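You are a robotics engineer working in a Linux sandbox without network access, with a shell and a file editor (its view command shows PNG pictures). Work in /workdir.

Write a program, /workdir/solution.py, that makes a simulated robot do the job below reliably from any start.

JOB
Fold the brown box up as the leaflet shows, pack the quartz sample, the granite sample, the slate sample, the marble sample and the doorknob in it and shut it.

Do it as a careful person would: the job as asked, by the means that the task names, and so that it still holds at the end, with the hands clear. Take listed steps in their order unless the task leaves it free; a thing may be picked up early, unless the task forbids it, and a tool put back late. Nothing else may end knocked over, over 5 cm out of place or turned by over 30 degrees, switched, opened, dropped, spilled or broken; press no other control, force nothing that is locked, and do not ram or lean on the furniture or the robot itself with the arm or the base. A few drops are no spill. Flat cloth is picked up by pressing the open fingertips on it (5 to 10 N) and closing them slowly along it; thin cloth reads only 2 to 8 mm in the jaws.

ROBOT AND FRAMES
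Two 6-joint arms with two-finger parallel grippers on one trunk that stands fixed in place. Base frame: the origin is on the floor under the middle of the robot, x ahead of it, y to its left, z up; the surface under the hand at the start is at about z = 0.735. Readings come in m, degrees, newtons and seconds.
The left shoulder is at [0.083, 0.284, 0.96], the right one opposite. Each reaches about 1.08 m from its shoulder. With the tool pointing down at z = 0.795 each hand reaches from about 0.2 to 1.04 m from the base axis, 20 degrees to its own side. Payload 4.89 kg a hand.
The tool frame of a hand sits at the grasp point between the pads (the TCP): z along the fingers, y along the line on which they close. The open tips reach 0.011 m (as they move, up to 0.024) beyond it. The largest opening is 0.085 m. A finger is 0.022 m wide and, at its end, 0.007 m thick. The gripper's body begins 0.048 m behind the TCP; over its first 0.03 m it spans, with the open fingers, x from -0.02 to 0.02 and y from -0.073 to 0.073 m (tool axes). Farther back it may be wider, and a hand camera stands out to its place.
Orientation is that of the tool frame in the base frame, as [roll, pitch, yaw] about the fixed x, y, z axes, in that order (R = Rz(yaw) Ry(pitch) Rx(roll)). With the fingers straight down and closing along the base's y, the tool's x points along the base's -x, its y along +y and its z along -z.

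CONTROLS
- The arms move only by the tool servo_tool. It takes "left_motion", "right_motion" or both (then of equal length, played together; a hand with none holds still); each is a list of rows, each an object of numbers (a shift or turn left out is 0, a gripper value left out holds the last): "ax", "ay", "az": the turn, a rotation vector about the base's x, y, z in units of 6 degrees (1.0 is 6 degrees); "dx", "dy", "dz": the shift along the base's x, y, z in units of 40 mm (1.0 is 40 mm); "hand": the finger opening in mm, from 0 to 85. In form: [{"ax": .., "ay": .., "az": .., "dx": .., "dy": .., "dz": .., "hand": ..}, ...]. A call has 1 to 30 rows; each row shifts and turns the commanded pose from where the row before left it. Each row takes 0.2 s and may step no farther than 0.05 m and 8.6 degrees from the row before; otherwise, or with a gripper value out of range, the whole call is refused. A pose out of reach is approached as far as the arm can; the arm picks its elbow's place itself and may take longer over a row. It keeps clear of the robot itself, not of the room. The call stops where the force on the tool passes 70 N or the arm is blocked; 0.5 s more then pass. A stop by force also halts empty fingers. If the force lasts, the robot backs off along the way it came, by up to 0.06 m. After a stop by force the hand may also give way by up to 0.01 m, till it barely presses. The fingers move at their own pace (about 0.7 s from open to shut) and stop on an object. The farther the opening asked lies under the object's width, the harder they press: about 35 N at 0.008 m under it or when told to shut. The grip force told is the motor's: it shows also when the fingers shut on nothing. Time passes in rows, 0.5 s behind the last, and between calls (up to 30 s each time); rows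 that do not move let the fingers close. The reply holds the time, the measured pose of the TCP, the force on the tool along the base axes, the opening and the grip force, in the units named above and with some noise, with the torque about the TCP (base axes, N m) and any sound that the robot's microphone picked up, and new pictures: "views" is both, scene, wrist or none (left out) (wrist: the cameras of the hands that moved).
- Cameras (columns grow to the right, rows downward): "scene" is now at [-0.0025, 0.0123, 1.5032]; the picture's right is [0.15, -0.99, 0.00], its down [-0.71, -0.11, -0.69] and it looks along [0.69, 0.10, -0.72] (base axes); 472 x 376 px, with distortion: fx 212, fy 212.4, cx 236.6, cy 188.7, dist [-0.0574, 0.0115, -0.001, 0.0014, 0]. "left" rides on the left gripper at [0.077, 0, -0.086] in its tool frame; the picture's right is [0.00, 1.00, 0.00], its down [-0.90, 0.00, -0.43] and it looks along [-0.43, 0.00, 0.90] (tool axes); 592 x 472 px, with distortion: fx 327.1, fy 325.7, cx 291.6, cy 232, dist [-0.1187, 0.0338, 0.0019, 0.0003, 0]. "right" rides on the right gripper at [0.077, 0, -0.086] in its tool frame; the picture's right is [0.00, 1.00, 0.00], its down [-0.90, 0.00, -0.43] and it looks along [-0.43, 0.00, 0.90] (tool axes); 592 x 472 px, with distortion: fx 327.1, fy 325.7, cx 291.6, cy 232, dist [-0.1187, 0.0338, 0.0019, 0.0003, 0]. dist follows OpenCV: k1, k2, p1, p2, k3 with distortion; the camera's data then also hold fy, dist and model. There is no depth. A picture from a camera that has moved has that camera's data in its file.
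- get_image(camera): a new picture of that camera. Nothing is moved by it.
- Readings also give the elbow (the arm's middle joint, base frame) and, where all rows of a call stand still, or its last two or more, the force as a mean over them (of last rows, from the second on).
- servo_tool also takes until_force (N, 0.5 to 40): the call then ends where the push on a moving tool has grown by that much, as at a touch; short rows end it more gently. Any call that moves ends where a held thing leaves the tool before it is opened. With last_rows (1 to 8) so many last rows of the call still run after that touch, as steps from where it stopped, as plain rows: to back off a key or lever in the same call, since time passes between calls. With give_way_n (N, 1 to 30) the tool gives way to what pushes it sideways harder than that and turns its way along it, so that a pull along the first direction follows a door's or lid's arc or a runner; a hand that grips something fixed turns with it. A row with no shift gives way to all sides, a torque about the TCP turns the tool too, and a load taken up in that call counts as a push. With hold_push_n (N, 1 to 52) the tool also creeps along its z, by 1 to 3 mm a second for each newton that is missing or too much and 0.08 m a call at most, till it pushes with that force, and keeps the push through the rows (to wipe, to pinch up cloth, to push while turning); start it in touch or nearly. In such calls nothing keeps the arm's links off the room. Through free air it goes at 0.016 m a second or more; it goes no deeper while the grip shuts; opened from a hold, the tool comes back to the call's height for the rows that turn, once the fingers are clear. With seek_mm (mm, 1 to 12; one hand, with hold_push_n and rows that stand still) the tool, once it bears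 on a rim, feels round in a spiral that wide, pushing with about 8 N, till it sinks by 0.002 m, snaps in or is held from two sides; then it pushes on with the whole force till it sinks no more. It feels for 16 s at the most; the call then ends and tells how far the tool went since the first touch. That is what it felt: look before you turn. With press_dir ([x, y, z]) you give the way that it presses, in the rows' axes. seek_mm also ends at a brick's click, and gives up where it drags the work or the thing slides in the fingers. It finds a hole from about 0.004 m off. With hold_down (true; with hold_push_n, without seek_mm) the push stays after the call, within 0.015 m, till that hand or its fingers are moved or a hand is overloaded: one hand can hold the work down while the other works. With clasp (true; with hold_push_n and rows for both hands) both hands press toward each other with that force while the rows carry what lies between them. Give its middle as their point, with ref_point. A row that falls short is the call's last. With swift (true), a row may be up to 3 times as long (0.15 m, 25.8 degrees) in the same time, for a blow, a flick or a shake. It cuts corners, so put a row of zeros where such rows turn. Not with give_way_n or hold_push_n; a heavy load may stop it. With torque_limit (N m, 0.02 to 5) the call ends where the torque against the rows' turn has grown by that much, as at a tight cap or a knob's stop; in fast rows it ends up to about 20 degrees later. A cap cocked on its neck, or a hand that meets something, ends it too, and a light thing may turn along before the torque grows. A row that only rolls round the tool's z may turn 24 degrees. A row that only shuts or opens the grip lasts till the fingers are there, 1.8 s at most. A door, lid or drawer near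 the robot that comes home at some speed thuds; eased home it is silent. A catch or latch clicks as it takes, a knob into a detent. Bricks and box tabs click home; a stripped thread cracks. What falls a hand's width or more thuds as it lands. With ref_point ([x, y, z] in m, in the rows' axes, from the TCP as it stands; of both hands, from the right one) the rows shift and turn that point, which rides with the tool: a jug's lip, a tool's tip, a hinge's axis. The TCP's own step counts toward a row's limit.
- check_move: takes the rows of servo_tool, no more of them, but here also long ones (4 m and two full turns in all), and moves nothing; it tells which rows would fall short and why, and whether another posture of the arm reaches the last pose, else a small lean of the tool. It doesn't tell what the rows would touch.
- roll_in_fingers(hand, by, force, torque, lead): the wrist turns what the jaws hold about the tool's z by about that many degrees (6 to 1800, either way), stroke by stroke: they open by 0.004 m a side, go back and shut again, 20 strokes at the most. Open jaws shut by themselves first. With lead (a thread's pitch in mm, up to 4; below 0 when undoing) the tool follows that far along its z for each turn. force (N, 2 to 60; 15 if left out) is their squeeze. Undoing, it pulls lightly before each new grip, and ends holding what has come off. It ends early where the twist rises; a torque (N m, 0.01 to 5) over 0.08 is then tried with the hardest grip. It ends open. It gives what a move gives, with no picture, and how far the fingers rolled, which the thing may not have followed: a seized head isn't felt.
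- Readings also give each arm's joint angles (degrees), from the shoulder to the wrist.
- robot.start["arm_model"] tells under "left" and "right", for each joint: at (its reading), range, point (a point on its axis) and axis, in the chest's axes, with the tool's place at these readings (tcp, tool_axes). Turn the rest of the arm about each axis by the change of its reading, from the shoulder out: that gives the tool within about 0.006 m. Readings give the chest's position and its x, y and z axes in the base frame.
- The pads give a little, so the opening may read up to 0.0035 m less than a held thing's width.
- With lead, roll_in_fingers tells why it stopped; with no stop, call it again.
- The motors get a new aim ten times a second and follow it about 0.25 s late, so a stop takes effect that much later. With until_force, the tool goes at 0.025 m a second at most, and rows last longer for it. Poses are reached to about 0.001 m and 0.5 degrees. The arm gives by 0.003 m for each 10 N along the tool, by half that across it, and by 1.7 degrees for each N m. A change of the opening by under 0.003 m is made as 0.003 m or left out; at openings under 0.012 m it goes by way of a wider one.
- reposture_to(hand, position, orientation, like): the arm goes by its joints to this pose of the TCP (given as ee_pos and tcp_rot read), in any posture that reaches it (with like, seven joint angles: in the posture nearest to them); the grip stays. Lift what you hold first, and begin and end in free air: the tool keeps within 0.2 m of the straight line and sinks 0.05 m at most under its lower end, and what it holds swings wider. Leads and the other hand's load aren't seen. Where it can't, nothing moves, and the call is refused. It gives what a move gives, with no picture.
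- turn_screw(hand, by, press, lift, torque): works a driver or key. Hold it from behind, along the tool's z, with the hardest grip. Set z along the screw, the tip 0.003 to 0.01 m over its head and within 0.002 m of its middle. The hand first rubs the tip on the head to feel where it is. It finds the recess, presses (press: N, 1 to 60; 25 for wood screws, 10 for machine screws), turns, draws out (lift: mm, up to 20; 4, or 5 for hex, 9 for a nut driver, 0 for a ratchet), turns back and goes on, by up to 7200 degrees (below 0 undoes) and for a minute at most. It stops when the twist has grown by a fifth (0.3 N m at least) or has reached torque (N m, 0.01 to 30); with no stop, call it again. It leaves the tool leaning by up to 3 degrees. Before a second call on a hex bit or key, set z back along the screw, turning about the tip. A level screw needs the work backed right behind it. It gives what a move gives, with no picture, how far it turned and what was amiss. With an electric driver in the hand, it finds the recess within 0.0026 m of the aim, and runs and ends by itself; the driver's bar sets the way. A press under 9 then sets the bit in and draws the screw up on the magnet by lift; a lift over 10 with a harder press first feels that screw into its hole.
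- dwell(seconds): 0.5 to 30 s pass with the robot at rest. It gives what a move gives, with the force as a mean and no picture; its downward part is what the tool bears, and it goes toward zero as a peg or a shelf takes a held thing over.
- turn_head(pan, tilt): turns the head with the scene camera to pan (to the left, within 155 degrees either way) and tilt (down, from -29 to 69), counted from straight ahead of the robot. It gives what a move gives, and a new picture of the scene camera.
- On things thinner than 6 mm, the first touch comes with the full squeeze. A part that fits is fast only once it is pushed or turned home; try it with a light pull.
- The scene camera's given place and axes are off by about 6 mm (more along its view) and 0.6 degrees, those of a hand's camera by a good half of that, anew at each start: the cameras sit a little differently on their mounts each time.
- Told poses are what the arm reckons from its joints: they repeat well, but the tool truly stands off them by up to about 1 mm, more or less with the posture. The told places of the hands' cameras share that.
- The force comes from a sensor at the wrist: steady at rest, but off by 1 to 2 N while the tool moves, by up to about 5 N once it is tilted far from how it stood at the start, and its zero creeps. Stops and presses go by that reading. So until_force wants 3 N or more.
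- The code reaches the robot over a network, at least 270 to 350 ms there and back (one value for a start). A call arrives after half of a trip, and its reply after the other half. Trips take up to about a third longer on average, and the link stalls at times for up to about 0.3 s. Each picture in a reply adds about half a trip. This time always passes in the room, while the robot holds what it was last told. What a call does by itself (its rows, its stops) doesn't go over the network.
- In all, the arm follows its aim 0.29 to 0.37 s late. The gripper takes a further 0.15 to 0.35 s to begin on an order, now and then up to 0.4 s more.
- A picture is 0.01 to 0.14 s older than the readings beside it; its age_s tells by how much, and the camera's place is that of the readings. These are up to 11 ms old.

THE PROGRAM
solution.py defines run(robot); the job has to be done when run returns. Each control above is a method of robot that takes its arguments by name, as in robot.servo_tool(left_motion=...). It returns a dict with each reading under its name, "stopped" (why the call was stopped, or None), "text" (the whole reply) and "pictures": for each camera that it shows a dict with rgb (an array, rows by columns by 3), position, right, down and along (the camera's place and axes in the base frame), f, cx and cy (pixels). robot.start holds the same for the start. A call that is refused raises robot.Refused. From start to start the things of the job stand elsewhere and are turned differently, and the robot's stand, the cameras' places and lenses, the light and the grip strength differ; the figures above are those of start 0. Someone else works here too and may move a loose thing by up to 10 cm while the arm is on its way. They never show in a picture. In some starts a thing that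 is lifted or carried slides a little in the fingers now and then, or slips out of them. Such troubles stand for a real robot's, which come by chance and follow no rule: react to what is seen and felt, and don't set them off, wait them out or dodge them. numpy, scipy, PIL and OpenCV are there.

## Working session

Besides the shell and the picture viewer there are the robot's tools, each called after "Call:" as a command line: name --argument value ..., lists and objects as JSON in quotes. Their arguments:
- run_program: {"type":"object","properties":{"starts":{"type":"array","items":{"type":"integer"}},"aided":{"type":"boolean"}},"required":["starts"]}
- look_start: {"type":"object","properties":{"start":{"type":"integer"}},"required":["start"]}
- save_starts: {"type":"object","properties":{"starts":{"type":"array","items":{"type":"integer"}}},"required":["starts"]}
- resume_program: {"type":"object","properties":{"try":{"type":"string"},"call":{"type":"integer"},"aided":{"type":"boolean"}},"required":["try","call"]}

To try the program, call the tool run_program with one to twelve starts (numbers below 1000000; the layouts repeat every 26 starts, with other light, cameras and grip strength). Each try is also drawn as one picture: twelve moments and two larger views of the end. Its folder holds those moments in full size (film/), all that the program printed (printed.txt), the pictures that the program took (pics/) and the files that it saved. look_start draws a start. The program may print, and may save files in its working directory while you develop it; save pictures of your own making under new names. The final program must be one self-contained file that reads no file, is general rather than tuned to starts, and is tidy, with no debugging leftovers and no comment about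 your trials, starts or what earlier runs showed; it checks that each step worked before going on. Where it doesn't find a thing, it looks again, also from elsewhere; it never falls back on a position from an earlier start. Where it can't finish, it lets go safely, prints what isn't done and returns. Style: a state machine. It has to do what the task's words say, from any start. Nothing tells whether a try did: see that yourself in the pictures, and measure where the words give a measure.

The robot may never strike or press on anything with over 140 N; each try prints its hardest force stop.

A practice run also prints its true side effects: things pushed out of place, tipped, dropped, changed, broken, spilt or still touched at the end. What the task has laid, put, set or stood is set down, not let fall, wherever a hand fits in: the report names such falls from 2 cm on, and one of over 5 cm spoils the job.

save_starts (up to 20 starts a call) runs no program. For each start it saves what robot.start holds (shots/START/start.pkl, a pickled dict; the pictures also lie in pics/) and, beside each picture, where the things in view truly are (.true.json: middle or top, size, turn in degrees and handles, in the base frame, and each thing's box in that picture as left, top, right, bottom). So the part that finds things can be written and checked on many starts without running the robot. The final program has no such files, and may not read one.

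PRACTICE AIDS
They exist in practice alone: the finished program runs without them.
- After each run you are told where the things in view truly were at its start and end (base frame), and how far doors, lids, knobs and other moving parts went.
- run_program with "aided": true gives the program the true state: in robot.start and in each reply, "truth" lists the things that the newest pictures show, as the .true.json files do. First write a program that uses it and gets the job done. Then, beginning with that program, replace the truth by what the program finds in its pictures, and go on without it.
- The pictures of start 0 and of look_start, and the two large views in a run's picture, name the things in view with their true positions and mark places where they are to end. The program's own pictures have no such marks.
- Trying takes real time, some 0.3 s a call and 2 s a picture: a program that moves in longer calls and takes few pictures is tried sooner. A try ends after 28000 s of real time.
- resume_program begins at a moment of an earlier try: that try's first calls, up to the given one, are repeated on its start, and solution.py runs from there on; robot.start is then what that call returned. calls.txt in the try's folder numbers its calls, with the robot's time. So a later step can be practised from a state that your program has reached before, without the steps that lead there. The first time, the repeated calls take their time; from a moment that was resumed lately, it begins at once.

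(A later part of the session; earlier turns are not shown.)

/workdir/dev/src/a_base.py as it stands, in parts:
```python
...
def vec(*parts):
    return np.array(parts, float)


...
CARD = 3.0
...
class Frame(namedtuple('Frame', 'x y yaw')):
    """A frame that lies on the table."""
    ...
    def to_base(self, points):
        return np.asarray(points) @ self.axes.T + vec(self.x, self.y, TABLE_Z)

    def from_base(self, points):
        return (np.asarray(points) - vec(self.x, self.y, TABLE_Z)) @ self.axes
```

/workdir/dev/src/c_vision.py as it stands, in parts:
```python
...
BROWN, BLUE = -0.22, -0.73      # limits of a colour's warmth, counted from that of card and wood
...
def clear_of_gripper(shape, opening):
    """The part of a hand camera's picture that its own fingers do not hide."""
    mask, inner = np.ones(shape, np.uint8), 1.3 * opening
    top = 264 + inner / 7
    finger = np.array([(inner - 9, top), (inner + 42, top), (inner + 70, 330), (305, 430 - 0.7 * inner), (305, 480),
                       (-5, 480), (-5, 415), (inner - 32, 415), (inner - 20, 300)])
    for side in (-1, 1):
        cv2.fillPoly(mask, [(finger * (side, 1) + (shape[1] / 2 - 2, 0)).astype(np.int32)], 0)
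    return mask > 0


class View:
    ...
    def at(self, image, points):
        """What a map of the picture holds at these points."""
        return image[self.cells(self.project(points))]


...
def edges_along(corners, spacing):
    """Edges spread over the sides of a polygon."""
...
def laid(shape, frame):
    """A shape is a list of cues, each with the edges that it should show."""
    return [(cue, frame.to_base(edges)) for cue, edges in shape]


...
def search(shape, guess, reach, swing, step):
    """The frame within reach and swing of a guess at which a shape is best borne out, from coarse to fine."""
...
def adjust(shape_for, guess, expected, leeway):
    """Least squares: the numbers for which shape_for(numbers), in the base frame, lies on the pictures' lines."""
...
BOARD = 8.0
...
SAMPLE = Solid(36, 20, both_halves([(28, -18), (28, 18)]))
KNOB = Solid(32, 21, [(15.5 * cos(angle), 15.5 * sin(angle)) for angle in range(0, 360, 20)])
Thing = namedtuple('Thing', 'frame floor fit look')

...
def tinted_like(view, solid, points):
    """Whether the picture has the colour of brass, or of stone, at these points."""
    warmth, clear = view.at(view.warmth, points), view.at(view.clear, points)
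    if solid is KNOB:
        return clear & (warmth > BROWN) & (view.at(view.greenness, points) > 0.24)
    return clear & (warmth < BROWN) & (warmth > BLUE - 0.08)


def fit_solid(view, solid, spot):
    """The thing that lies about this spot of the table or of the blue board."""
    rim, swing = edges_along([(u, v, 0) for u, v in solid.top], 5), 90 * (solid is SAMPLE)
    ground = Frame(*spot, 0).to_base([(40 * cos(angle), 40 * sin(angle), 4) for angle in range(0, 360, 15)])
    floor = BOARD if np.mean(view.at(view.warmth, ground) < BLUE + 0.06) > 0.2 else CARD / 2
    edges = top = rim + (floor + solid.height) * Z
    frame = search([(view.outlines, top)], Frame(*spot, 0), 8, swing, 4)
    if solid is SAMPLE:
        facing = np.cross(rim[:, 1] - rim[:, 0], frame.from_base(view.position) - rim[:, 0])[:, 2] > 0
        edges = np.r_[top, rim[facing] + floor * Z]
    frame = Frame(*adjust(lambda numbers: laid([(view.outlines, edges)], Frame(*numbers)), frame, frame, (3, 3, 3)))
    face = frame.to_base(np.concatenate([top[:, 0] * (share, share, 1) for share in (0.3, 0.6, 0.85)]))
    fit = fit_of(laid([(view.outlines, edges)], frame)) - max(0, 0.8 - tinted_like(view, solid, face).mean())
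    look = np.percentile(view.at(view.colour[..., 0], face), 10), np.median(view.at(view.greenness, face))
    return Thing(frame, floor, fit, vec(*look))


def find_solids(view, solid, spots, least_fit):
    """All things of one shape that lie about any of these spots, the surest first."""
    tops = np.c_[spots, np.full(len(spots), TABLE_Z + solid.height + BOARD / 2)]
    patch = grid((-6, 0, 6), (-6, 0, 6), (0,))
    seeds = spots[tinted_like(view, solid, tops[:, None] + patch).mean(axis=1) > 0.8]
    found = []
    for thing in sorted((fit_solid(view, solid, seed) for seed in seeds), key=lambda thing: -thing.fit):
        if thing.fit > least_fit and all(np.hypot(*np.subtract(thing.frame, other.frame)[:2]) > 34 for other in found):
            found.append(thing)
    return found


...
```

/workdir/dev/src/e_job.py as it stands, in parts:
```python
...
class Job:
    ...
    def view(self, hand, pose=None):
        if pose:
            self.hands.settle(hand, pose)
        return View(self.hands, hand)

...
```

View /workdir/dev/t.png

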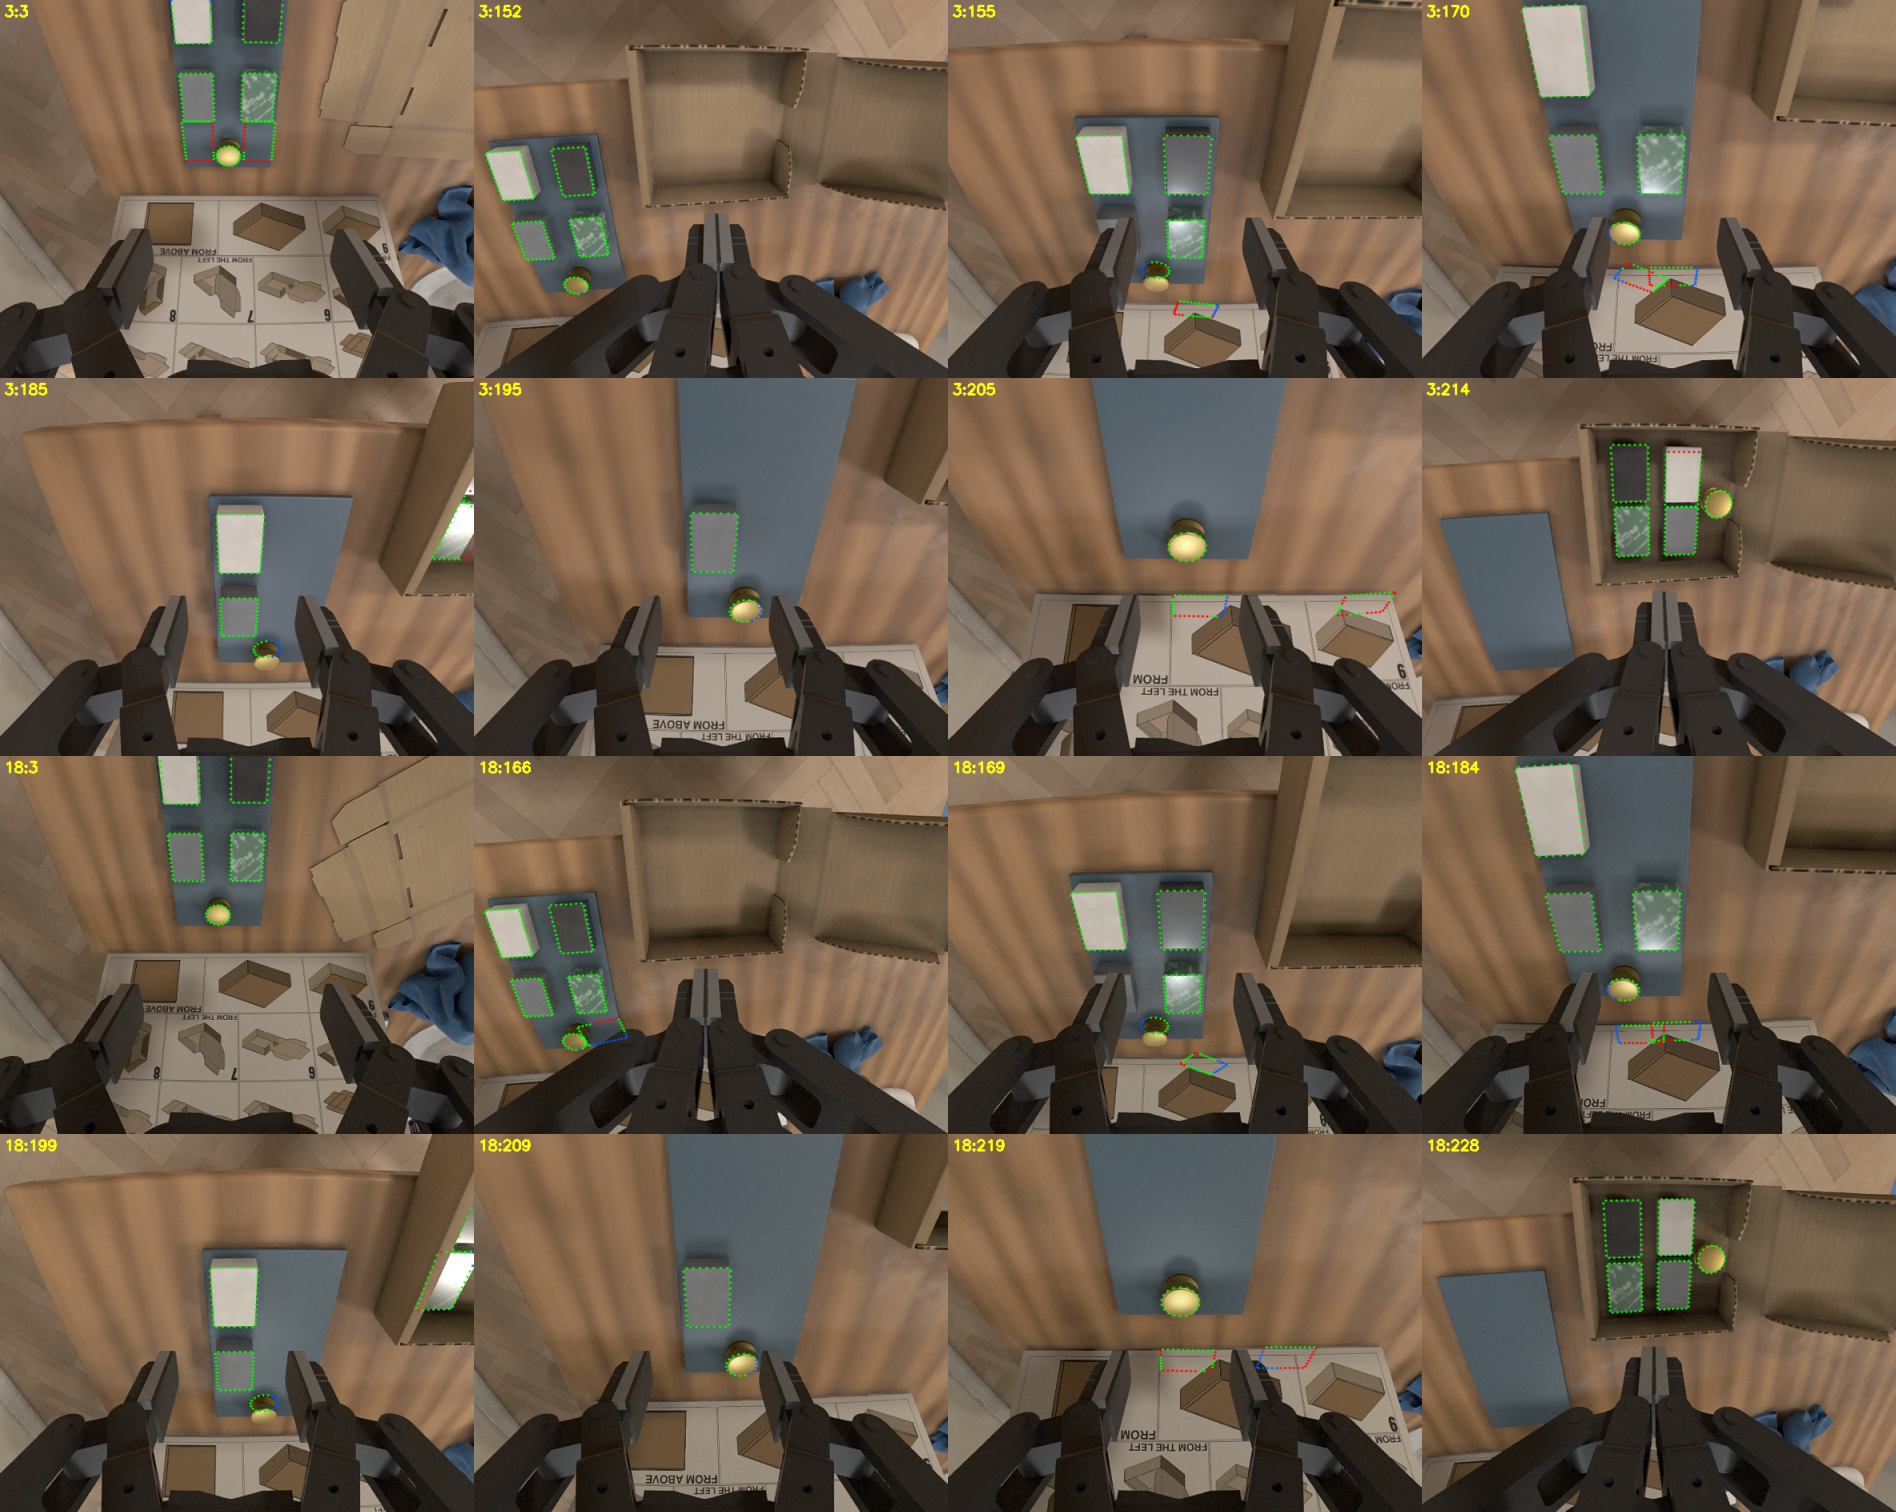

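```bash
cd /workdir && python3 - <<'E'
s=open('dev/src/c_vision.py').read()
s=s.replace('''    edges = top = rim + (floor + solid.height) * Z
    frame = search([(view.outlines, top)], Frame(*spot, 0), 8, swing, 4)
    if solid is SAMPLE:
        facing = np.cross(rim[:, 1] - rim[:, 0], frame.from_base(view.position) - rim[:, 0])[:, 2] > 0
        edges = np.r_[top, rim[facing] + floor * Z]
''','''    top = rim + (floor + solid.height) * Z
    frame = search([(view.outlines, top)], Frame(*spot, 0), 8, swing, 4)
    sight = frame.from_base(view.position) - rim[:, 0]
    facing = np.cross(sight, rim[:, 1] - rim[:, 0])[:, 2] > 0.5 * sight[:, 2]
    edges = np.r_[top, rim[facing] + floor * Z]
''')
s=s.replace("mask, inner = np.ones(shape, np.uint8), 1.3 * opening","mask, inner = np.pad(np.ones(np.subtract(shape, 2), np.uint8), 1), 1.3 * opening")
s=s.replace("range(0, 360, 20)])\nThing","range(0, 360, 15)])\nThing")
s=s.replace("for u, v in solid.top], 5), 90","for u, v in solid.top], 4), 90")
open('dev/src/c_vision.py','w').write(s)
E
(python3 dev/ttest.py 030_start3 030_start21 > /tmp/a.txt &  python3 dev/ttest.py $(seq 0 25) > /tmp/b.txt; wait); cat /tmp/a.txt /tmp/b.txt
```

```text
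3:3 qua 0.38 [0.6 0.8]-0 b0.8 | sla 0.30 [0.9 0.6]-0 b0.1 | mar 0.29 [-0.5 -0. ]0 b0.2 | gra 0.22 [-1.7 -1. ]-0 b-0.7 | FALSE36 0.14 | FALSE36 0.06 | doo 0.22 [0.9 0.4]0 b0.4 0.9+3.1s
3:152 qua 0.35 [ 4.  -2.6]-0 FLOOR b0.8 | sla 0.27 [1.4 2. ]-0 b0.2 | mar 0.26 [0.2 1.5]0 b0.2 | gra 0.22 [ 3.1 -1.1]-0 FLOOR b-0.6 | doo 0.20 [1.4 1.3]0 b0.0 0.9+2.4s
3:155 qua 0.37 [1.1 1.2]0 b0.8 | mar 0.30 [0.5 1.2]1 b0.4 | gra!!sla 0.29 [0.1 0.8]0 b-0.1 | doo 0.15 [2.  1.1]0 b0.3 0.8+1.7s
3:170 qua 0.38 [0.9 0.6]0 b0.7 | mar 0.33 [-0.5  0.4]0 b0.3 | sla 0.32 [1.  0.9]0 b0.1 | doo 0.23 [0.  1.2]0 b0.3 0.8+1.3s
3:185 qua 0.39 [0.5 1.1]0 b0.8 | sla 0.26 [0.2 1.5]0 b0.2 | mar!!Non 0.05 [0.2 9.1]1 b0.3 0.8+1.7s
3:195 sla 0.28 [0.4 0.6]0 b0.2 | doo 0.20 [-0.6 -0.7]0 b0.4 0.8+1.3s
3:205 doo 0.39 [ 0.8 -0.4]0 b0.5 0.8+1.6s
3:214 qua 0.41 [-0.   0.1]1 b0.7 | gra 0.31 [0.1 0.1]0 b-0.8 | mar 0.30 [0.6 0.5]1 b0.1 | sla 0.30 [0.1 1.3]-0 b0.1 | doo 0.18 [0. 1.]0 b0.2 0.8+1.6s
21:3 qua 0.40 [-0.6  0.9]0 b0.7 | mar 0.29 [-0.3  0.2]0 b0.2 | sla 0.29 [-0.6  1. ]0 b0.1 | gra 0.29 [-1.2 -0.2]-1 b-0.7 | FALSE36 0.07 | doo 0.22 [0.4 0.2]0 b-0.0 0.8+3.5s
21:156 qua 0.35 [-0.1  0.8]0 b0.7 | sla 0.29 [-0.8  1.5]0 b0.1 | mar 0.26 [-0.5  0.8]1 b0.2 | gra 0.24 [-1.6  0.6]0 b-0.6 0.9+2.4s
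21:159 qua 0.37 [-0.1  0.7]1 b0.8 | gra!!sla 0.30 [-0.6  1. ]1 b-0.1 | mar 0.30 [-0.1  0.7]1 b0.3 | FALSE36 0.13 | FALSE36 0.09 | doo 0.17 [0.7 0.7]0 b-0.1 0.8+1.7s
21:174 qua 0.37 [-0.6  0.9]1 b0.7 | mar 0.34 [-0.8  0.7]1 b0.3 | sla 0.33 [-1.1  1.6]1 b0.1 | doo 0.21 [-0.8  0.3]0 b-0.1 0.8+1.4s
21:189 qua 0.39 [-0.3  0.7]-0 b0.7 | sla 0.30 [-1.1  1.6]1 b0.1 | FALSE36 0.11 0.8+1.9s
21:199 sla 0.30 [-1.   0.5]1 b0.1 | doo!!Non 0.03 [0.1 0.6]0 b-0.1 0.9+1.0s
21:209 FALSE36 0.05 | FALSE36 0.04 | doo 0.39 [-0.3  0.3]0 b-0.1 0.9+1.8s
21:218 qua 0.42 [-0.5  0.8]-1 b0.5 | gra 0.31 [-0.3  0.7]0 b-0.9 | mar 0.31 [0.3 0.3]-0 b-0.0 | sla 0.30 [-0.2  1.2]-0 b-0.1 | doo 0.19 [0.  1.3]0 b0.1 0.8+1.8s
0 qua 0.30 [ 2.8 -3.3]-0 b0.5 | gra 0.29 [ 1.9 -3.2]1 b-0.5 | mar 0.23 [ 3.2 -2.7]-0 b0.1 | sla 0.22 [ 3.7 -3.4]0 b0.0 | FALSE36 0.12 | FALSE36 0.08 | FALSE36 0.08 | FALSE36 0.05 | doo 0.15 [ 5.  -2.8]0 b-0.1 0.9+3.6s
1 qua 0.32 [5.3 2.5]2 FLOOR b0.7 | gra!!sla 0.27 [5.9 2.9]1 FLOOR b-0.3 | sla!!mar 0.19 [2.5 2.3]1 b0.1 | FALSE36 0.17 | mar!!Non 0.16 [2.7 2.2]2 b0.3 | FALSE36 0.08 | FALSE36 0.05 | FALSE36 0.04 | FALSE36 0.03 | doo!!Non 0.14 [3.1 3.4]0 b-0.0 1.0+4.0s
2 qua 0.35 [1.3 3.4]-0 FLOOR b0.7 | gra!!sla 0.26 [1.4 4.6]-0 FLOOR b-0.2 | mar 0.23 [2.8 4.8]1 FLOOR b0.3 | FALSE36 0.07 | FALSE36 0.06 0.9+2.2s
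3 qua 0.35 [-1.4  5.3]-0 b0.7 | gra 0.30 [2.1 7.2]-0 FLOOR b-0.4 | sla 0.20 [-2.   5.5]-1 b0.2 | FALSE36 0.14 | FALSE36 0.12 | FALSE36 0.09 | FALSE36 0.04 | mar!!Non -0.02 [-2.7  5.3]-1 b0.2 | doo 0.18 [-1.3  5.1]0 b0.2 0.8+3.6s
4 qua 0.33 [-1.2 -2. ]1 b0.7 | gra 0.28 [-1.7 -2.5]-0 b-0.5 | sla 0.23 [-0.8 -1. ]1 b0.1 | FALSE36 0.04 | FALSE36 0.04 0.8+3.2s
5 qua 0.36 [ 5.6 -0.2]-0 FLOOR b0.8 | gra!!sla 0.35 [ 5.7 -0.1]0 FLOOR b0.3 | sla!!gra 0.30 [ 6.4 -0.2]0 FLOOR b0.2 | mar 0.29 [ 6.5 -0.4]0 FLOOR b0.4 | FALSE36 0.06 | doo 0.19 [ 2.1 -4. ]0 b0.1 0.8+2.7s
6 qua 0.31 [-3.8 -0.9]-0 b0.7 | sla 0.19 [-4.3 -0.6]-0 b0.1 | FALSE36 0.16 | FALSE36 0.11 | FALSE36 0.06 | doo!!Non 0.14 [-5.  -1.2]0 b-0.0 0.8+3.0s
7 qua 0.33 [-0.5 -9.4]0 b0.7 | gra!!sla 0.29 [-6.7 -7.5]-0 FLOOR b-0.5 | sla!!mar 0.21 [-0.7 -9.5]1 b0.1 | FALSE36 0.17 | FALSE36 0.15 | FALSE36 0.07 | FALSE36 0.05 | doo!!Non 0.13 [-0.5 -9.9]0 b-0.0 0.8+3.1s
8 qua 0.29 [ 3.5 -0.6]-1 b0.7 | gra 0.25 [6.7 1.8]-2 FLOOR b-0.4 | sla 0.19 [ 3.7 -1.6]0 b0.1 | FALSE36 0.07 | FALSE36 0.06 | FALSE36 0.05 | FALSE36 0.04 | doo!!Non -0.10 [-10.6  -8.6]0 b-0.8 0.8+3.0s
9 qua 0.36 [2.9 1.9]-0 FLOOR b0.7 | gra!!sla 0.31 [2.6 3.8]-1 FLOOR b-0.3 | mar 0.18 [ 0.1 -0.7]0 b0.3 | FALSE36 0.10 0.8+2.0s
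10 qua 0.20 [11.6 -2.5]-1 FLOOR b0.6 | sla 0.18 [ 5.6 -4.4]-1 b0.0 | FALSE36 0.04 | FALSE36 0.04 0.8+1.2s
11 qua 0.28 [2.1 2.7]-0 b0.7 | gra 0.24 [2.5 3.4]1 b-0.2 | sla 0.19 [3.  3.2]1 b0.2 | mar!!Non 0.13 [3.  3.7]-0 b0.3 | FALSE36 0.10 | FALSE36 0.09 | FALSE36 0.08 | FALSE36 0.05 | doo!!Non 0.13 [4.  3.4]0 b-0.0 0.8+4.2s
12 qua 0.37 [-0.4  2.1]-0 FLOOR b0.8 | mar 0.30 [-2.8 -0.8]-1 b0.3 | gra 0.29 [-0.7  2. ]0 FLOOR b-0.2 | sla 0.28 [-3.3 -0.8]0 b0.2 | FALSE36 0.09 | FALSE36 0.07 | doo!!Non 0.02 [-3.1  0.7]0 b0.1 0.8+3.0s
13 qua 0.24 [ 3.8 -6.8]0 FLOOR b0.8 | gra 0.24 [ 3.3 -5.6]0 FLOOR b-0.1 | mar 0.19 [-2.9 -7.7]-0 b0.3 | sla 0.17 [ 4.9 -6.8]0 FLOOR b0.3 | FALSE36 0.13 | FALSE36 0.09 | FALSE36 0.07 | doo!!Non 0.10 [-4.7 -7.4]0 b-0.0 0.8+3.2s
14 qua 0.17 [-2.5 -8.4]1 FLOOR b0.7 | gra!!sla 0.16 [-2.3 -8.3]-0 FLOOR b-0.1 | mar!!Non 0.10 [-2.  -9.5]-0 FLOOR b0.2 | FALSE36 0.10 | sla!!Non 0.10 [-7.3 -8.6]1 FLOOR b0.2 | FALSE36 0.07 | FALSE36 0.06 | FALSE32 0.09 0.8+3.2s
15 qua 0.34 [ 1.9 -0.1]0 FLOOR b0.9 | gra!!sla 0.30 [ 1.8 -1.6]-0 FLOOR b0.0 | mar 0.24 [-5.3 -8.4]-7 b0.5 | FALSE36 0.05 0.7+1.8s
16 qua 0.24 [1.4 0.4]1 b0.7 | sla 0.20 [9.  2.5]1 FLOOR b0.1 | FALSE36 0.13 | doo!!Non 0.10 [1.1 0.5]0 b-0.2 0.8+1.7s
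17 qua 0.33 [ 3.6 -0.8]0 b0.7 | gra 0.30 [6.3 0.8]0 FLOOR b-0.4 | sla 0.23 [ 3.2 -1. ]0 b0.2 | FALSE36 0.14 | FALSE36 0.08 | FALSE36 0.07 | FALSE36 0.06 | FALSE36 0.04 0.8+2.9s
18 qua 0.37 [0.8 1.6]1 FLOOR b0.7 | gra 0.33 [1.4 2.6]0 FLOOR b-0.0 | mar 0.30 [2.6 3.1]1 FLOOR b0.2 | sla 0.25 [-0.9 -1. ]1 b0.1 | FALSE36 0.03 0.7+2.5s
19 qua 0.18 [5.9 3.7]0 FLOOR b0.7 | sla!!Non 0.13 [0.4 2.4]-1 b0.1 | FALSE36 0.08 | FALSE36 0.05 0.7+1.4s
20 qua 0.36 [5.  4.1]0 FLOOR b0.8 | gra!!sla 0.34 [5.3 4.6]-0 FLOOR b-0.0 | mar 0.27 [ 0.6 -1.2]-0 b0.3 | FALSE36 0.04 0.7+1.6s
21 qua 0.34 [9.1 6. ]1 FLOOR b0.7 | gra!!sla 0.30 [4.3 5.3]1 b-0.4 | sla!!mar 0.21 [10.4  8. ]1 FLOOR b0.1 | FALSE36 0.15 | FALSE36 0.14 | FALSE36 0.05 0.8+2.5s
22 qua 0.35 [ 3.8 -2.8]-0 FLOOR b0.6 | gra!!sla 0.29 [ 4.3 -2.3]-1 FLOOR b-0.2 | mar 0.24 [-0.6 -8.6]-0 b0.2 | FALSE36 0.04 | FALSE36 0.03 0.8+2.3s
23 gra 0.32 [-3.8  0.4]-1 b-0.3 | qua 0.27 [-0.3  2.6]-3 FLOOR b0.8 | FALSE36 0.06 | FALSE36 0.05 0.8+1.3s
24 qua 0.35 [ 2.7 -1.7]0 b0.8 | gra 0.29 [3.7 1. ]1 FLOOR b-0.1 | mar 0.28 [4.6 0.6]-0 FLOOR b0.4 | sla 0.27 [4.  1.6]-0 FLOOR b0.2 | FALSE36 0.04 | doo 0.21 [4.6 1.7]0 FLOOR b0.3 0.8+3.1s
25  0.8+0.2s
```

```bash
cd /workdir && python3 - <<'E'
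s=open('dev/src/c_vision.py').read()
old=s[s.index("def fit_solid("):s.index("def find_solids(")]
new='''def fit_solid(view, solid, spot):
    """The thing that lies about this spot, on the blue board or on something brown."""
    rim, swing = edges_along([(u, v, 0) for u, v in solid.top], 4), 90 * (solid is SAMPLE)
    frame = search([(view.outlines, rim + (BOARD / 2 + solid.height) * Z)], Frame(*spot, 0), 8, swing, 4)
    outward, sight = np.cross(rim[:, 1] - rim[:, 0], Z) / 2, frame.from_base(view.position) - rim[:, 0]
    facing = np.sum(outward * sight, axis=1) / sight[:, 2]
    ground = frame.to_base(rim[:, 0] + 6 * outward + BOARD / 2 * Z)[facing > -0.2]
    floor = BOARD if np.median(view.at(view.warmth, ground)) < BROWN - 0.2 else CARD / 2
    top = rim + (floor + solid.height) * Z
    shape = [(view.outlines, np.r_[top, rim[facing > 0.3] + floor * Z])]
    frame = search(shape, frame, 4, 0, 2)
    frame = Frame(*adjust(lambda numbers: laid(shape, Frame(*numbers)), frame, frame, (3, 3, 3)))
    support, side = view.outlines.support(frame.to_base(top)), np.rint(np.arctan2(*outward.T[:2]) / np.pi * 2) % 4
    face = frame.to_base(np.concatenate([top[:, 0] * (share, share, 1) for share in (0.3, 0.6, 0.85)]))
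    fit = (support.mean() + min(support[side == k].mean() for k in range(4))) / 2
    fit -= max(0, 0.7 - tinted_like(view, solid, face).mean())
    look = np.percentile(view.at(view.colour[..., 0], face), 10), np.median(view.at(view.greenness, face))
    return Thing(solid, frame, floor, fit, vec(*look))


'''
s=s.replace(old,new).replace("'frame floor fit look'","'solid frame floor fit look'")
open('dev/src/c_vision.py','w').write(s)
E
(python3 dev/ttest.py 030_start3 030_start21 030_start18 > /tmp/a.txt &  python3 dev/ttest.py $(seq 0 25) > /tmp/b.txt; wait); cat /tmp/a.txt /tmp/b.txt | sed 's/ b-\?[0-9.]*//g; s/  */ /g'
```

```text
3:3 mar 0.33 [-0.6 -0. ]1 | sla 0.32 [0.7 0.6]-0 | qua!!Non 0.12 [0.6 0.8]-0 | gra!!Non 0.08 [-1.7 -1. ]-0 | doo 0.38 [0.9 0.4]0 0.8+3.8s
3:152 qua 0.32 [1.5 1.7]-0 | sla 0.30 [1.2 2. ]0 | mar 0.24 [0.2 1.6]0 | gra 0.22 [0.3 1.8]0 | FALSE36 0.10 | doo 0.23 [1.3 1.2]0 0.8+3.5s
3:155 qua 0.33 [1.1 1.2]0 | mar 0.29 [0.5 1.2]1 | gra!!sla 0.24 [0.1 0.8]0 | FALSE36 0.05 | FALSE32 0.12 0.7+2.2s
3:170 qua 0.33 [0.9 0.6]0 | mar 0.33 [-0.4 0.4]0 | sla 0.31 [1. 0.9]0 | doo!!Non 0.13 [2. 0.2]0 0.8+1.7s
3:185 qua 0.35 [0.5 1.1]0 | sla 0.21 [0.3 1.5]0 | mar!!Non 0.14 [ 0.3 -2. ]2 | FALSE36 0.05 | FALSE32 0.11 0.8+1.9s
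3:195 sla 0.24 [0.4 0.6]0 | doo!!Non 0.11 [1.1 1.6]0 0.9+1.5s
3:205 doo 0.37 [1.4 0.3]0 0.8+2.0s
3:214 qua 0.41 [-0. 0.1]1 | sla 0.38 [0.1 1.3]-0 | mar 0.38 [0.6 0.5]0 | gra 0.29 [0.1 0.1]0 | doo 0.35 [-0. 1.1]0 0.7+1.9s
21:3 qua 0.38 [-0.6 0.8]1 | mar 0.33 [-0.3 0.2]0 | sla 0.31 [-0.6 1.1]0 | gra!!Non 0.11 [-1.2 -0.2]-1 | doo 0.36 [0.6 0.4]0 0.8+4.6s
21:156 qua 0.31 [-0.4 0.8]1 | sla 0.31 [-0.9 1.5]1 | gra 0.25 [-1.8 0.6]0 | mar 0.25 [-0.6 0.7]1 | FALSE36 0.04 | FALSE32 0.07 0.7+3.2s
21:159 qua 0.33 [-0.1 0.7]1 | mar 0.32 [-0.1 0.7]1 | gra!!sla 0.25 [-0.6 0.9]1 | FALSE36 0.09 | FALSE32 0.13 0.7+2.2s
21:174 mar 0.34 [-0.8 0.8]1 | sla 0.31 [-1.1 1.6]1 | qua 0.31 [-0.6 0.9]1 | FALSE36 0.06 | doo!!Non 0.12 [0.9 0.7]0 0.7+1.8s
21:189 qua 0.35 [-0.3 0.8]0 | sla 0.28 [-1.1 1.8]0 | FALSE32 0.11 0.7+2.2s
21:199 sla 0.29 [-1. 0.5]0 | FALSE32 0.08 0.7+1.2s
21:209 doo 0.35 [-0.2 0.4]0 0.8+2.4s
21:218 qua 0.41 [-0.5 0.8]-0 | mar 0.39 [0.4 0.3]-0 | sla 0.39 [-0.1 1.2]-1 | gra 0.28 [-0.3 0.7]0 | doo 0.36 [0. 1.3]0 0.8+2.5s
18:3 mar 0.32 [0.6 0.9]1 | sla 0.29 [-0. 1.6]-0 | qua!!Non 0.12 [-0.1 2.2]-3 | gra!!Non 0.08 [-0.5 0.7]0 | doo 0.37 [0.6 0.1]0 0.7+3.8s
18:166 qua 0.31 [-0.8 1.7]-0 | sla 0.29 [-1.1 1.7]0 | gra 0.24 [-0.9 1.2]0 | mar 0.23 [-0.3 1. ]0 | FALSE36 0.06 | doo 0.28 [-0.5 -0.2]0 0.8+3.4s
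18:169 qua 0.32 [-0.3 1.5]1 | mar 0.26 [0.9 0.7]1 | gra!!sla 0.18 [0.8 0.5]0 | FALSE36 0.07 | FALSE32 0.11 0.8+2.2s
18:184 mar 0.31 [0.5 0.9]0 | qua 0.30 [0.3 1.7]0 | sla 0.28 [-0.1 1.6]0 | doo!!Non 0.12 [ 1.3 -0.3]0 0.7+1.4s
18:199 qua 0.34 [-0.1 0.6]0 | mar 0.22 [ 2. -1.]3 | sla 0.16 [-0.6 0.9]0 | FALSE32 0.12 0.8+2.1s
18:209 sla 0.17 [0.1 0.8]0 | doo!!Non 0.11 [1.1 0.7]0 0.7+1.7s
18:219 doo 0.35 [ 0.1 -0.1]0 0.7+2.0s
18:228 qua 0.39 [0.4 0.5]0 | mar 0.39 [0.4 0.5]-0 | sla 0.37 [0.9 0.2]-0 | gra 0.27 [0.6 0.9]0 | doo 0.35 [1.4 0.3]0 0.8+2.1s
0 qua 0.35 [ 2.9 -3.3]-0 | sla 0.27 [ 3.8 -3.3]1 | gra 0.23 [ 2.3 -3.4]-0 | mar 0.17 [ 3. -2.8]-0 | doo 0.32 [ 5. -2.8]0 0.8+4.2s
1 qua 0.35 [2.6 1.4]1 | sla 0.27 [2.5 2.3]1 | gra 0.26 [2.8 0.9]1 | mar 0.18 [3. 2.1]2 | FALSE36 0.08 | FALSE36 0.03 | doo 0.30 [3.5 3.2]0 0.9+4.6s
2 qua 0.34 [-1. 0.8]0 | gra!!sla 0.20 [-1. 0.6]-0 | mar 0.18 [-1.5 0.4]-0 | FALSE36 0.05 0.7+2.8s
3 qua 0.36 [-1.3 5.3]-0 | sla 0.23 [-1.8 5.5]0 | gra 0.21 [-1.6 5. ]-0 | FALSE36 0.09 | FALSE36 0.07 | FALSE36 0.04 | FALSE36 0.03 | doo 0.34 [-1.2 5.2]0 0.7+4.1s
4 qua 0.33 [ 1.4 -0.2]1 FLOOR | sla 0.25 [-1. -1.]1 | gra 0.25 [-1.6 -2.5]-0 | FALSE36 0.07 0.7+3.6s
5 qua 0.34 [ 1.6 -4.1]-1 | mar 0.34 [ 3.1 -5.4]0 | sla!!gra 0.32 [ 3.1 -4. ]0 | gra!!sla 0.30 [ 4. -4.9]0 | FALSE36 0.14 | FALSE36 0.03 | doo 0.34 [ 2.1 -3.9]0 0.7+3.4s
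6 qua 0.30 [-3.8 -0.9]-0 | sla 0.25 [-4.2 -0.6]-0 | FALSE36 0.14 | doo 0.26 [-4.8 -1.1]0 0.7+3.5s
7 qua 0.32 [ 3.2 -7.9]0 FLOOR | sla 0.30 [ 4.9 -7.9]1 FLOOR | FALSE36 0.12 | FALSE36 0.04 | doo 0.16 [-0.5 -9.7]0 0.8+3.8s
8 qua 0.31 [ 3.4 -0.6]-0 | sla 0.24 [ 3.6 -1.6]0 | gra 0.16 [ 4. -0.8]-1 | FALSE36 0.04 0.9+3.9s
9 qua 0.34 [-0.1 -0.9]-0 | gra!!sla 0.23 [-0.1 -0.2]-0 | mar 0.18 [-0.2 -0.7]0 0.8+2.9s
10 sla!!Non 0.11 [ 5.8 -4.5]-1 | qua!!Non 0.11 [ 5.2 -4.3]-1 | FALSE36 0.09 | FALSE36 0.08 | FALSE36 0.07 0.8+1.6s
11 qua 0.36 [2. 2.8]1 | gra!!sla 0.28 [2.6 3.4]0 | sla!!mar 0.21 [3.1 3.2]1 | FALSE36 0.17 | mar!!Non 0.11 [ 3.2 -0.9]-1 | FALSE36 0.11 | doo 0.29 [4.4 3.7]0 0.9+5.2s
12 qua 0.34 [-2.2 -0.8]-0 | mar 0.32 [-3.1 -0.7]0 | sla 0.31 [-3.3 -0.8]-0 | gra 0.19 [-4.4 -2.4]1 | FALSE36 0.11 | FALSE36 0.04 | doo!!Non 0.09 [-2.9 0.7]0 0.8+4.5s
13 qua 0.34 [ 3.7 -6.9]1 FLOOR | mar 0.33 [-3.3 -7.7]-0 | gra!!sla 0.29 [-2.4 -7.5]-0 | FALSE36 0.27 | sla!!Non 0.25 [-2.5 -7.3]-0 | FALSE36 0.24 | FALSE32 0.30 0.8+4.6s
14 qua 0.28 [-7.5 -9.1]-1 | FALSE36 0.26 | FALSE36 0.26 | gra!!sla 0.23 [ -7.1 -10.3]-0 | FALSE36 0.21 | sla!!Non 0.08 [-8.1 -9. ]-0 | FALSE32 0.20 0.8+4.8s
15 mar 0.30 [-7. -7.1]3 | qua 0.23 [-1.2 -3.5]1 | gra!!Non 0.14 [-1.1 -6.2]-0 0.8+2.7s
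16 qua 0.32 [7.4 2.1]1 FLOOR | sla 0.27 [1.2 0.9]1 | FALSE36 0.24 | FALSE32 0.14 0.8+2.5s
17 qua 0.34 [ 3.6 -0.8]0 | sla 0.30 [7.4 0.9]0 FLOOR | gra 0.25 [ 3.6 -1.7]0 | FALSE36 0.17 0.8+4.0s
18 qua 0.36 [-1.3 -1.5]0 | mar 0.33 [-1.4 -1.6]1 | gra!!sla 0.24 [-3.5 -1.9]0 | sla!!Non 0.11 [-0.9 -1. ]1 | FALSE36 0.03 0.8+3.6s
19 FALSE36 0.18 | qua!!Non 0.11 [6.1 3.7]0 FLOOR | sla!!Non 0.11 [0.7 2.4]0 | FALSE36 0.09 0.8+2.0s
20 qua 0.36 [ 1.4 -0. ]0 | gra!!sla 0.23 [ 2. -0.9]-0 | mar 0.16 [-0.7 -1.2]1 | FALSE36 0.06 | FALSE36 0.04 0.8+2.4s
21 qua 0.35 [5.3 4.6]0 | sla 0.29 [5.1 6.5]1 | FALSE36 0.16 | gra!!Non 0.14 [4.5 5.2]1 0.8+3.4s
22 qua 0.34 [ 0.9 -6.1]-0 | mar 0.32 [-0.5 -8.6]-1 | gra!!Non 0.14 [ 2. -6.8]-0 | FALSE36 0.04 | FALSE36 0.03 0.8+3.2s
23 FALSE36 0.18 | qua 0.16 [-4. 0.8]-0 0.8+1.7s
24 qua 0.34 [ 0.9 -2. ]-0 | mar 0.29 [ 2.1 -4.3]-1 | sla 0.25 [ 1.3 -1.4]1 | gra 0.21 [ 1.6 -3.4]1 | FALSE36 0.06 | doo 0.33 [ 0.2 -2.8]0 0.7+3.8s
25 gra!!Non 0.06 [-9.8 -3.9]-4 FLOOR 0.7+0.3s
```

```bash
cd /workdir && python3 - <<'E'
s=open('dev/src/c_vision.py').read()
s=s.replace('''    ground = frame.to_base(rim[:, 0] + 6 * outward + BOARD / 2 * Z)[facing > -0.2]
    floor = BOARD if np.median(view.at(view.warmth, ground)) < BROWN - 0.2 else CARD / 2
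''','''    ground = np.median(view.at(view.warmth, frame.to_base(rim[:, 0] + 5 * outward + BOARD / 2 * Z)[facing > -0.2]))
    floor = BOARD if ground < BROWN - 0.2 else CARD / 2
''')
s=s.replace('''    fit -= max(0, 0.7 - tinted_like(view, solid, face).mean())
''','''    fit -= max(0, 0.7 - tinted_like(view, solid, face).mean())
    if floor == BOARD:
        fit -= 2 * max(0, 0.1 + ground - np.median(view.at(view.warmth, face)))
''')
open('dev/src/c_vision.py','w').write(s)
E
(python3 dev/ttest.py $(seq 0 12) > /tmp/a.txt &  python3 dev/ttest.py 13 14 16 17 19 21 23 5 > /tmp/b.txt; wait); cat /tmp/a.txt /tmp/b.txt | sed 's/ b-\?[0-9.]*//g; s/  */ /g; s/\[[^]]*\]-\?[0-9]*//g'; python3 dev/ttest.py 13 14 16 17 19 11 23 5 >/dev/null
```

```text
0 qua 0.35  | sla 0.25  | gra 0.23  | mar 0.17  | doo 0.32  0.8+4.3s
1 qua 0.35  | sla 0.27  | gra 0.26  | mar 0.18  | FALSE36 0.03 | doo 0.30  0.8+4.9s
2 qua 0.34  | gra!!sla 0.20  | mar 0.18  | FALSE36 0.05 0.9+3.0s
3 qua 0.36  | sla 0.23  | gra 0.21  | FALSE36 0.07 | FALSE36 0.04 | doo 0.34  0.9+4.7s
4 qua 0.33  | gra 0.25  | sla 0.24  | FALSE36 0.07 0.8+3.9s
5 qua 0.34  | mar 0.34  | sla!!gra 0.32  | gra!!sla 0.30  | doo 0.34  0.8+3.7s
6 qua 0.30  | sla 0.24  | doo 0.26  0.8+3.7s
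7 qua 0.32  | sla 0.27  | FALSE36 0.12 | doo 0.16  0.8+3.7s
8 qua 0.31  | sla 0.18  | gra 0.16  | FALSE36 0.04 0.7+3.7s
9 qua 0.34  | gra!!sla 0.23  | mar 0.18  0.7+2.7s
10 qua!!Non 0.11  | FALSE36 0.09 | FALSE36 0.08 | FALSE36 0.07 | sla!!Non -0.02  0.8+1.5s
11 qua 0.36  | gra 0.28  | sla 0.21  | mar!!Non 0.11  | doo 0.29  0.8+4.8s
12 qua 0.34  | mar 0.32  | sla 0.31  | gra 0.19  | doo!!Non 0.09  0.7+4.1s
13 qua 0.34  FLOOR | mar 0.33  | gra 0.29  | sla 0.17  | FALSE32 0.30 0.8+4.6s
14 FALSE36 0.26 | qua 0.25  | gra!!sla 0.23  | FALSE36 0.14 | sla!!Non -0.06  | FALSE32 0.20 0.8+4.5s
16 qua 0.32  FLOOR | FALSE36 0.24 | sla!!Non 0.14  | FALSE32 0.14 0.8+2.4s
17 qua 0.34  | sla 0.30  FLOOR | gra 0.25  | FALSE36 0.17 0.8+4.2s
19 FALSE36 0.18 | qua!!Non 0.11  FLOOR | FALSE36 0.09 | sla!!Non -0.03  0.8+2.1s
21 qua 0.35  | sla 0.29  | gra!!Non 0.14  0.8+3.7s
23 FALSE36 0.18 | qua 0.16  0.8+1.9s
5 qua 0.34  | mar 0.34  | sla!!gra 0.32  | gra!!sla 0.30  | doo 0.34  0.8+3.6s
```

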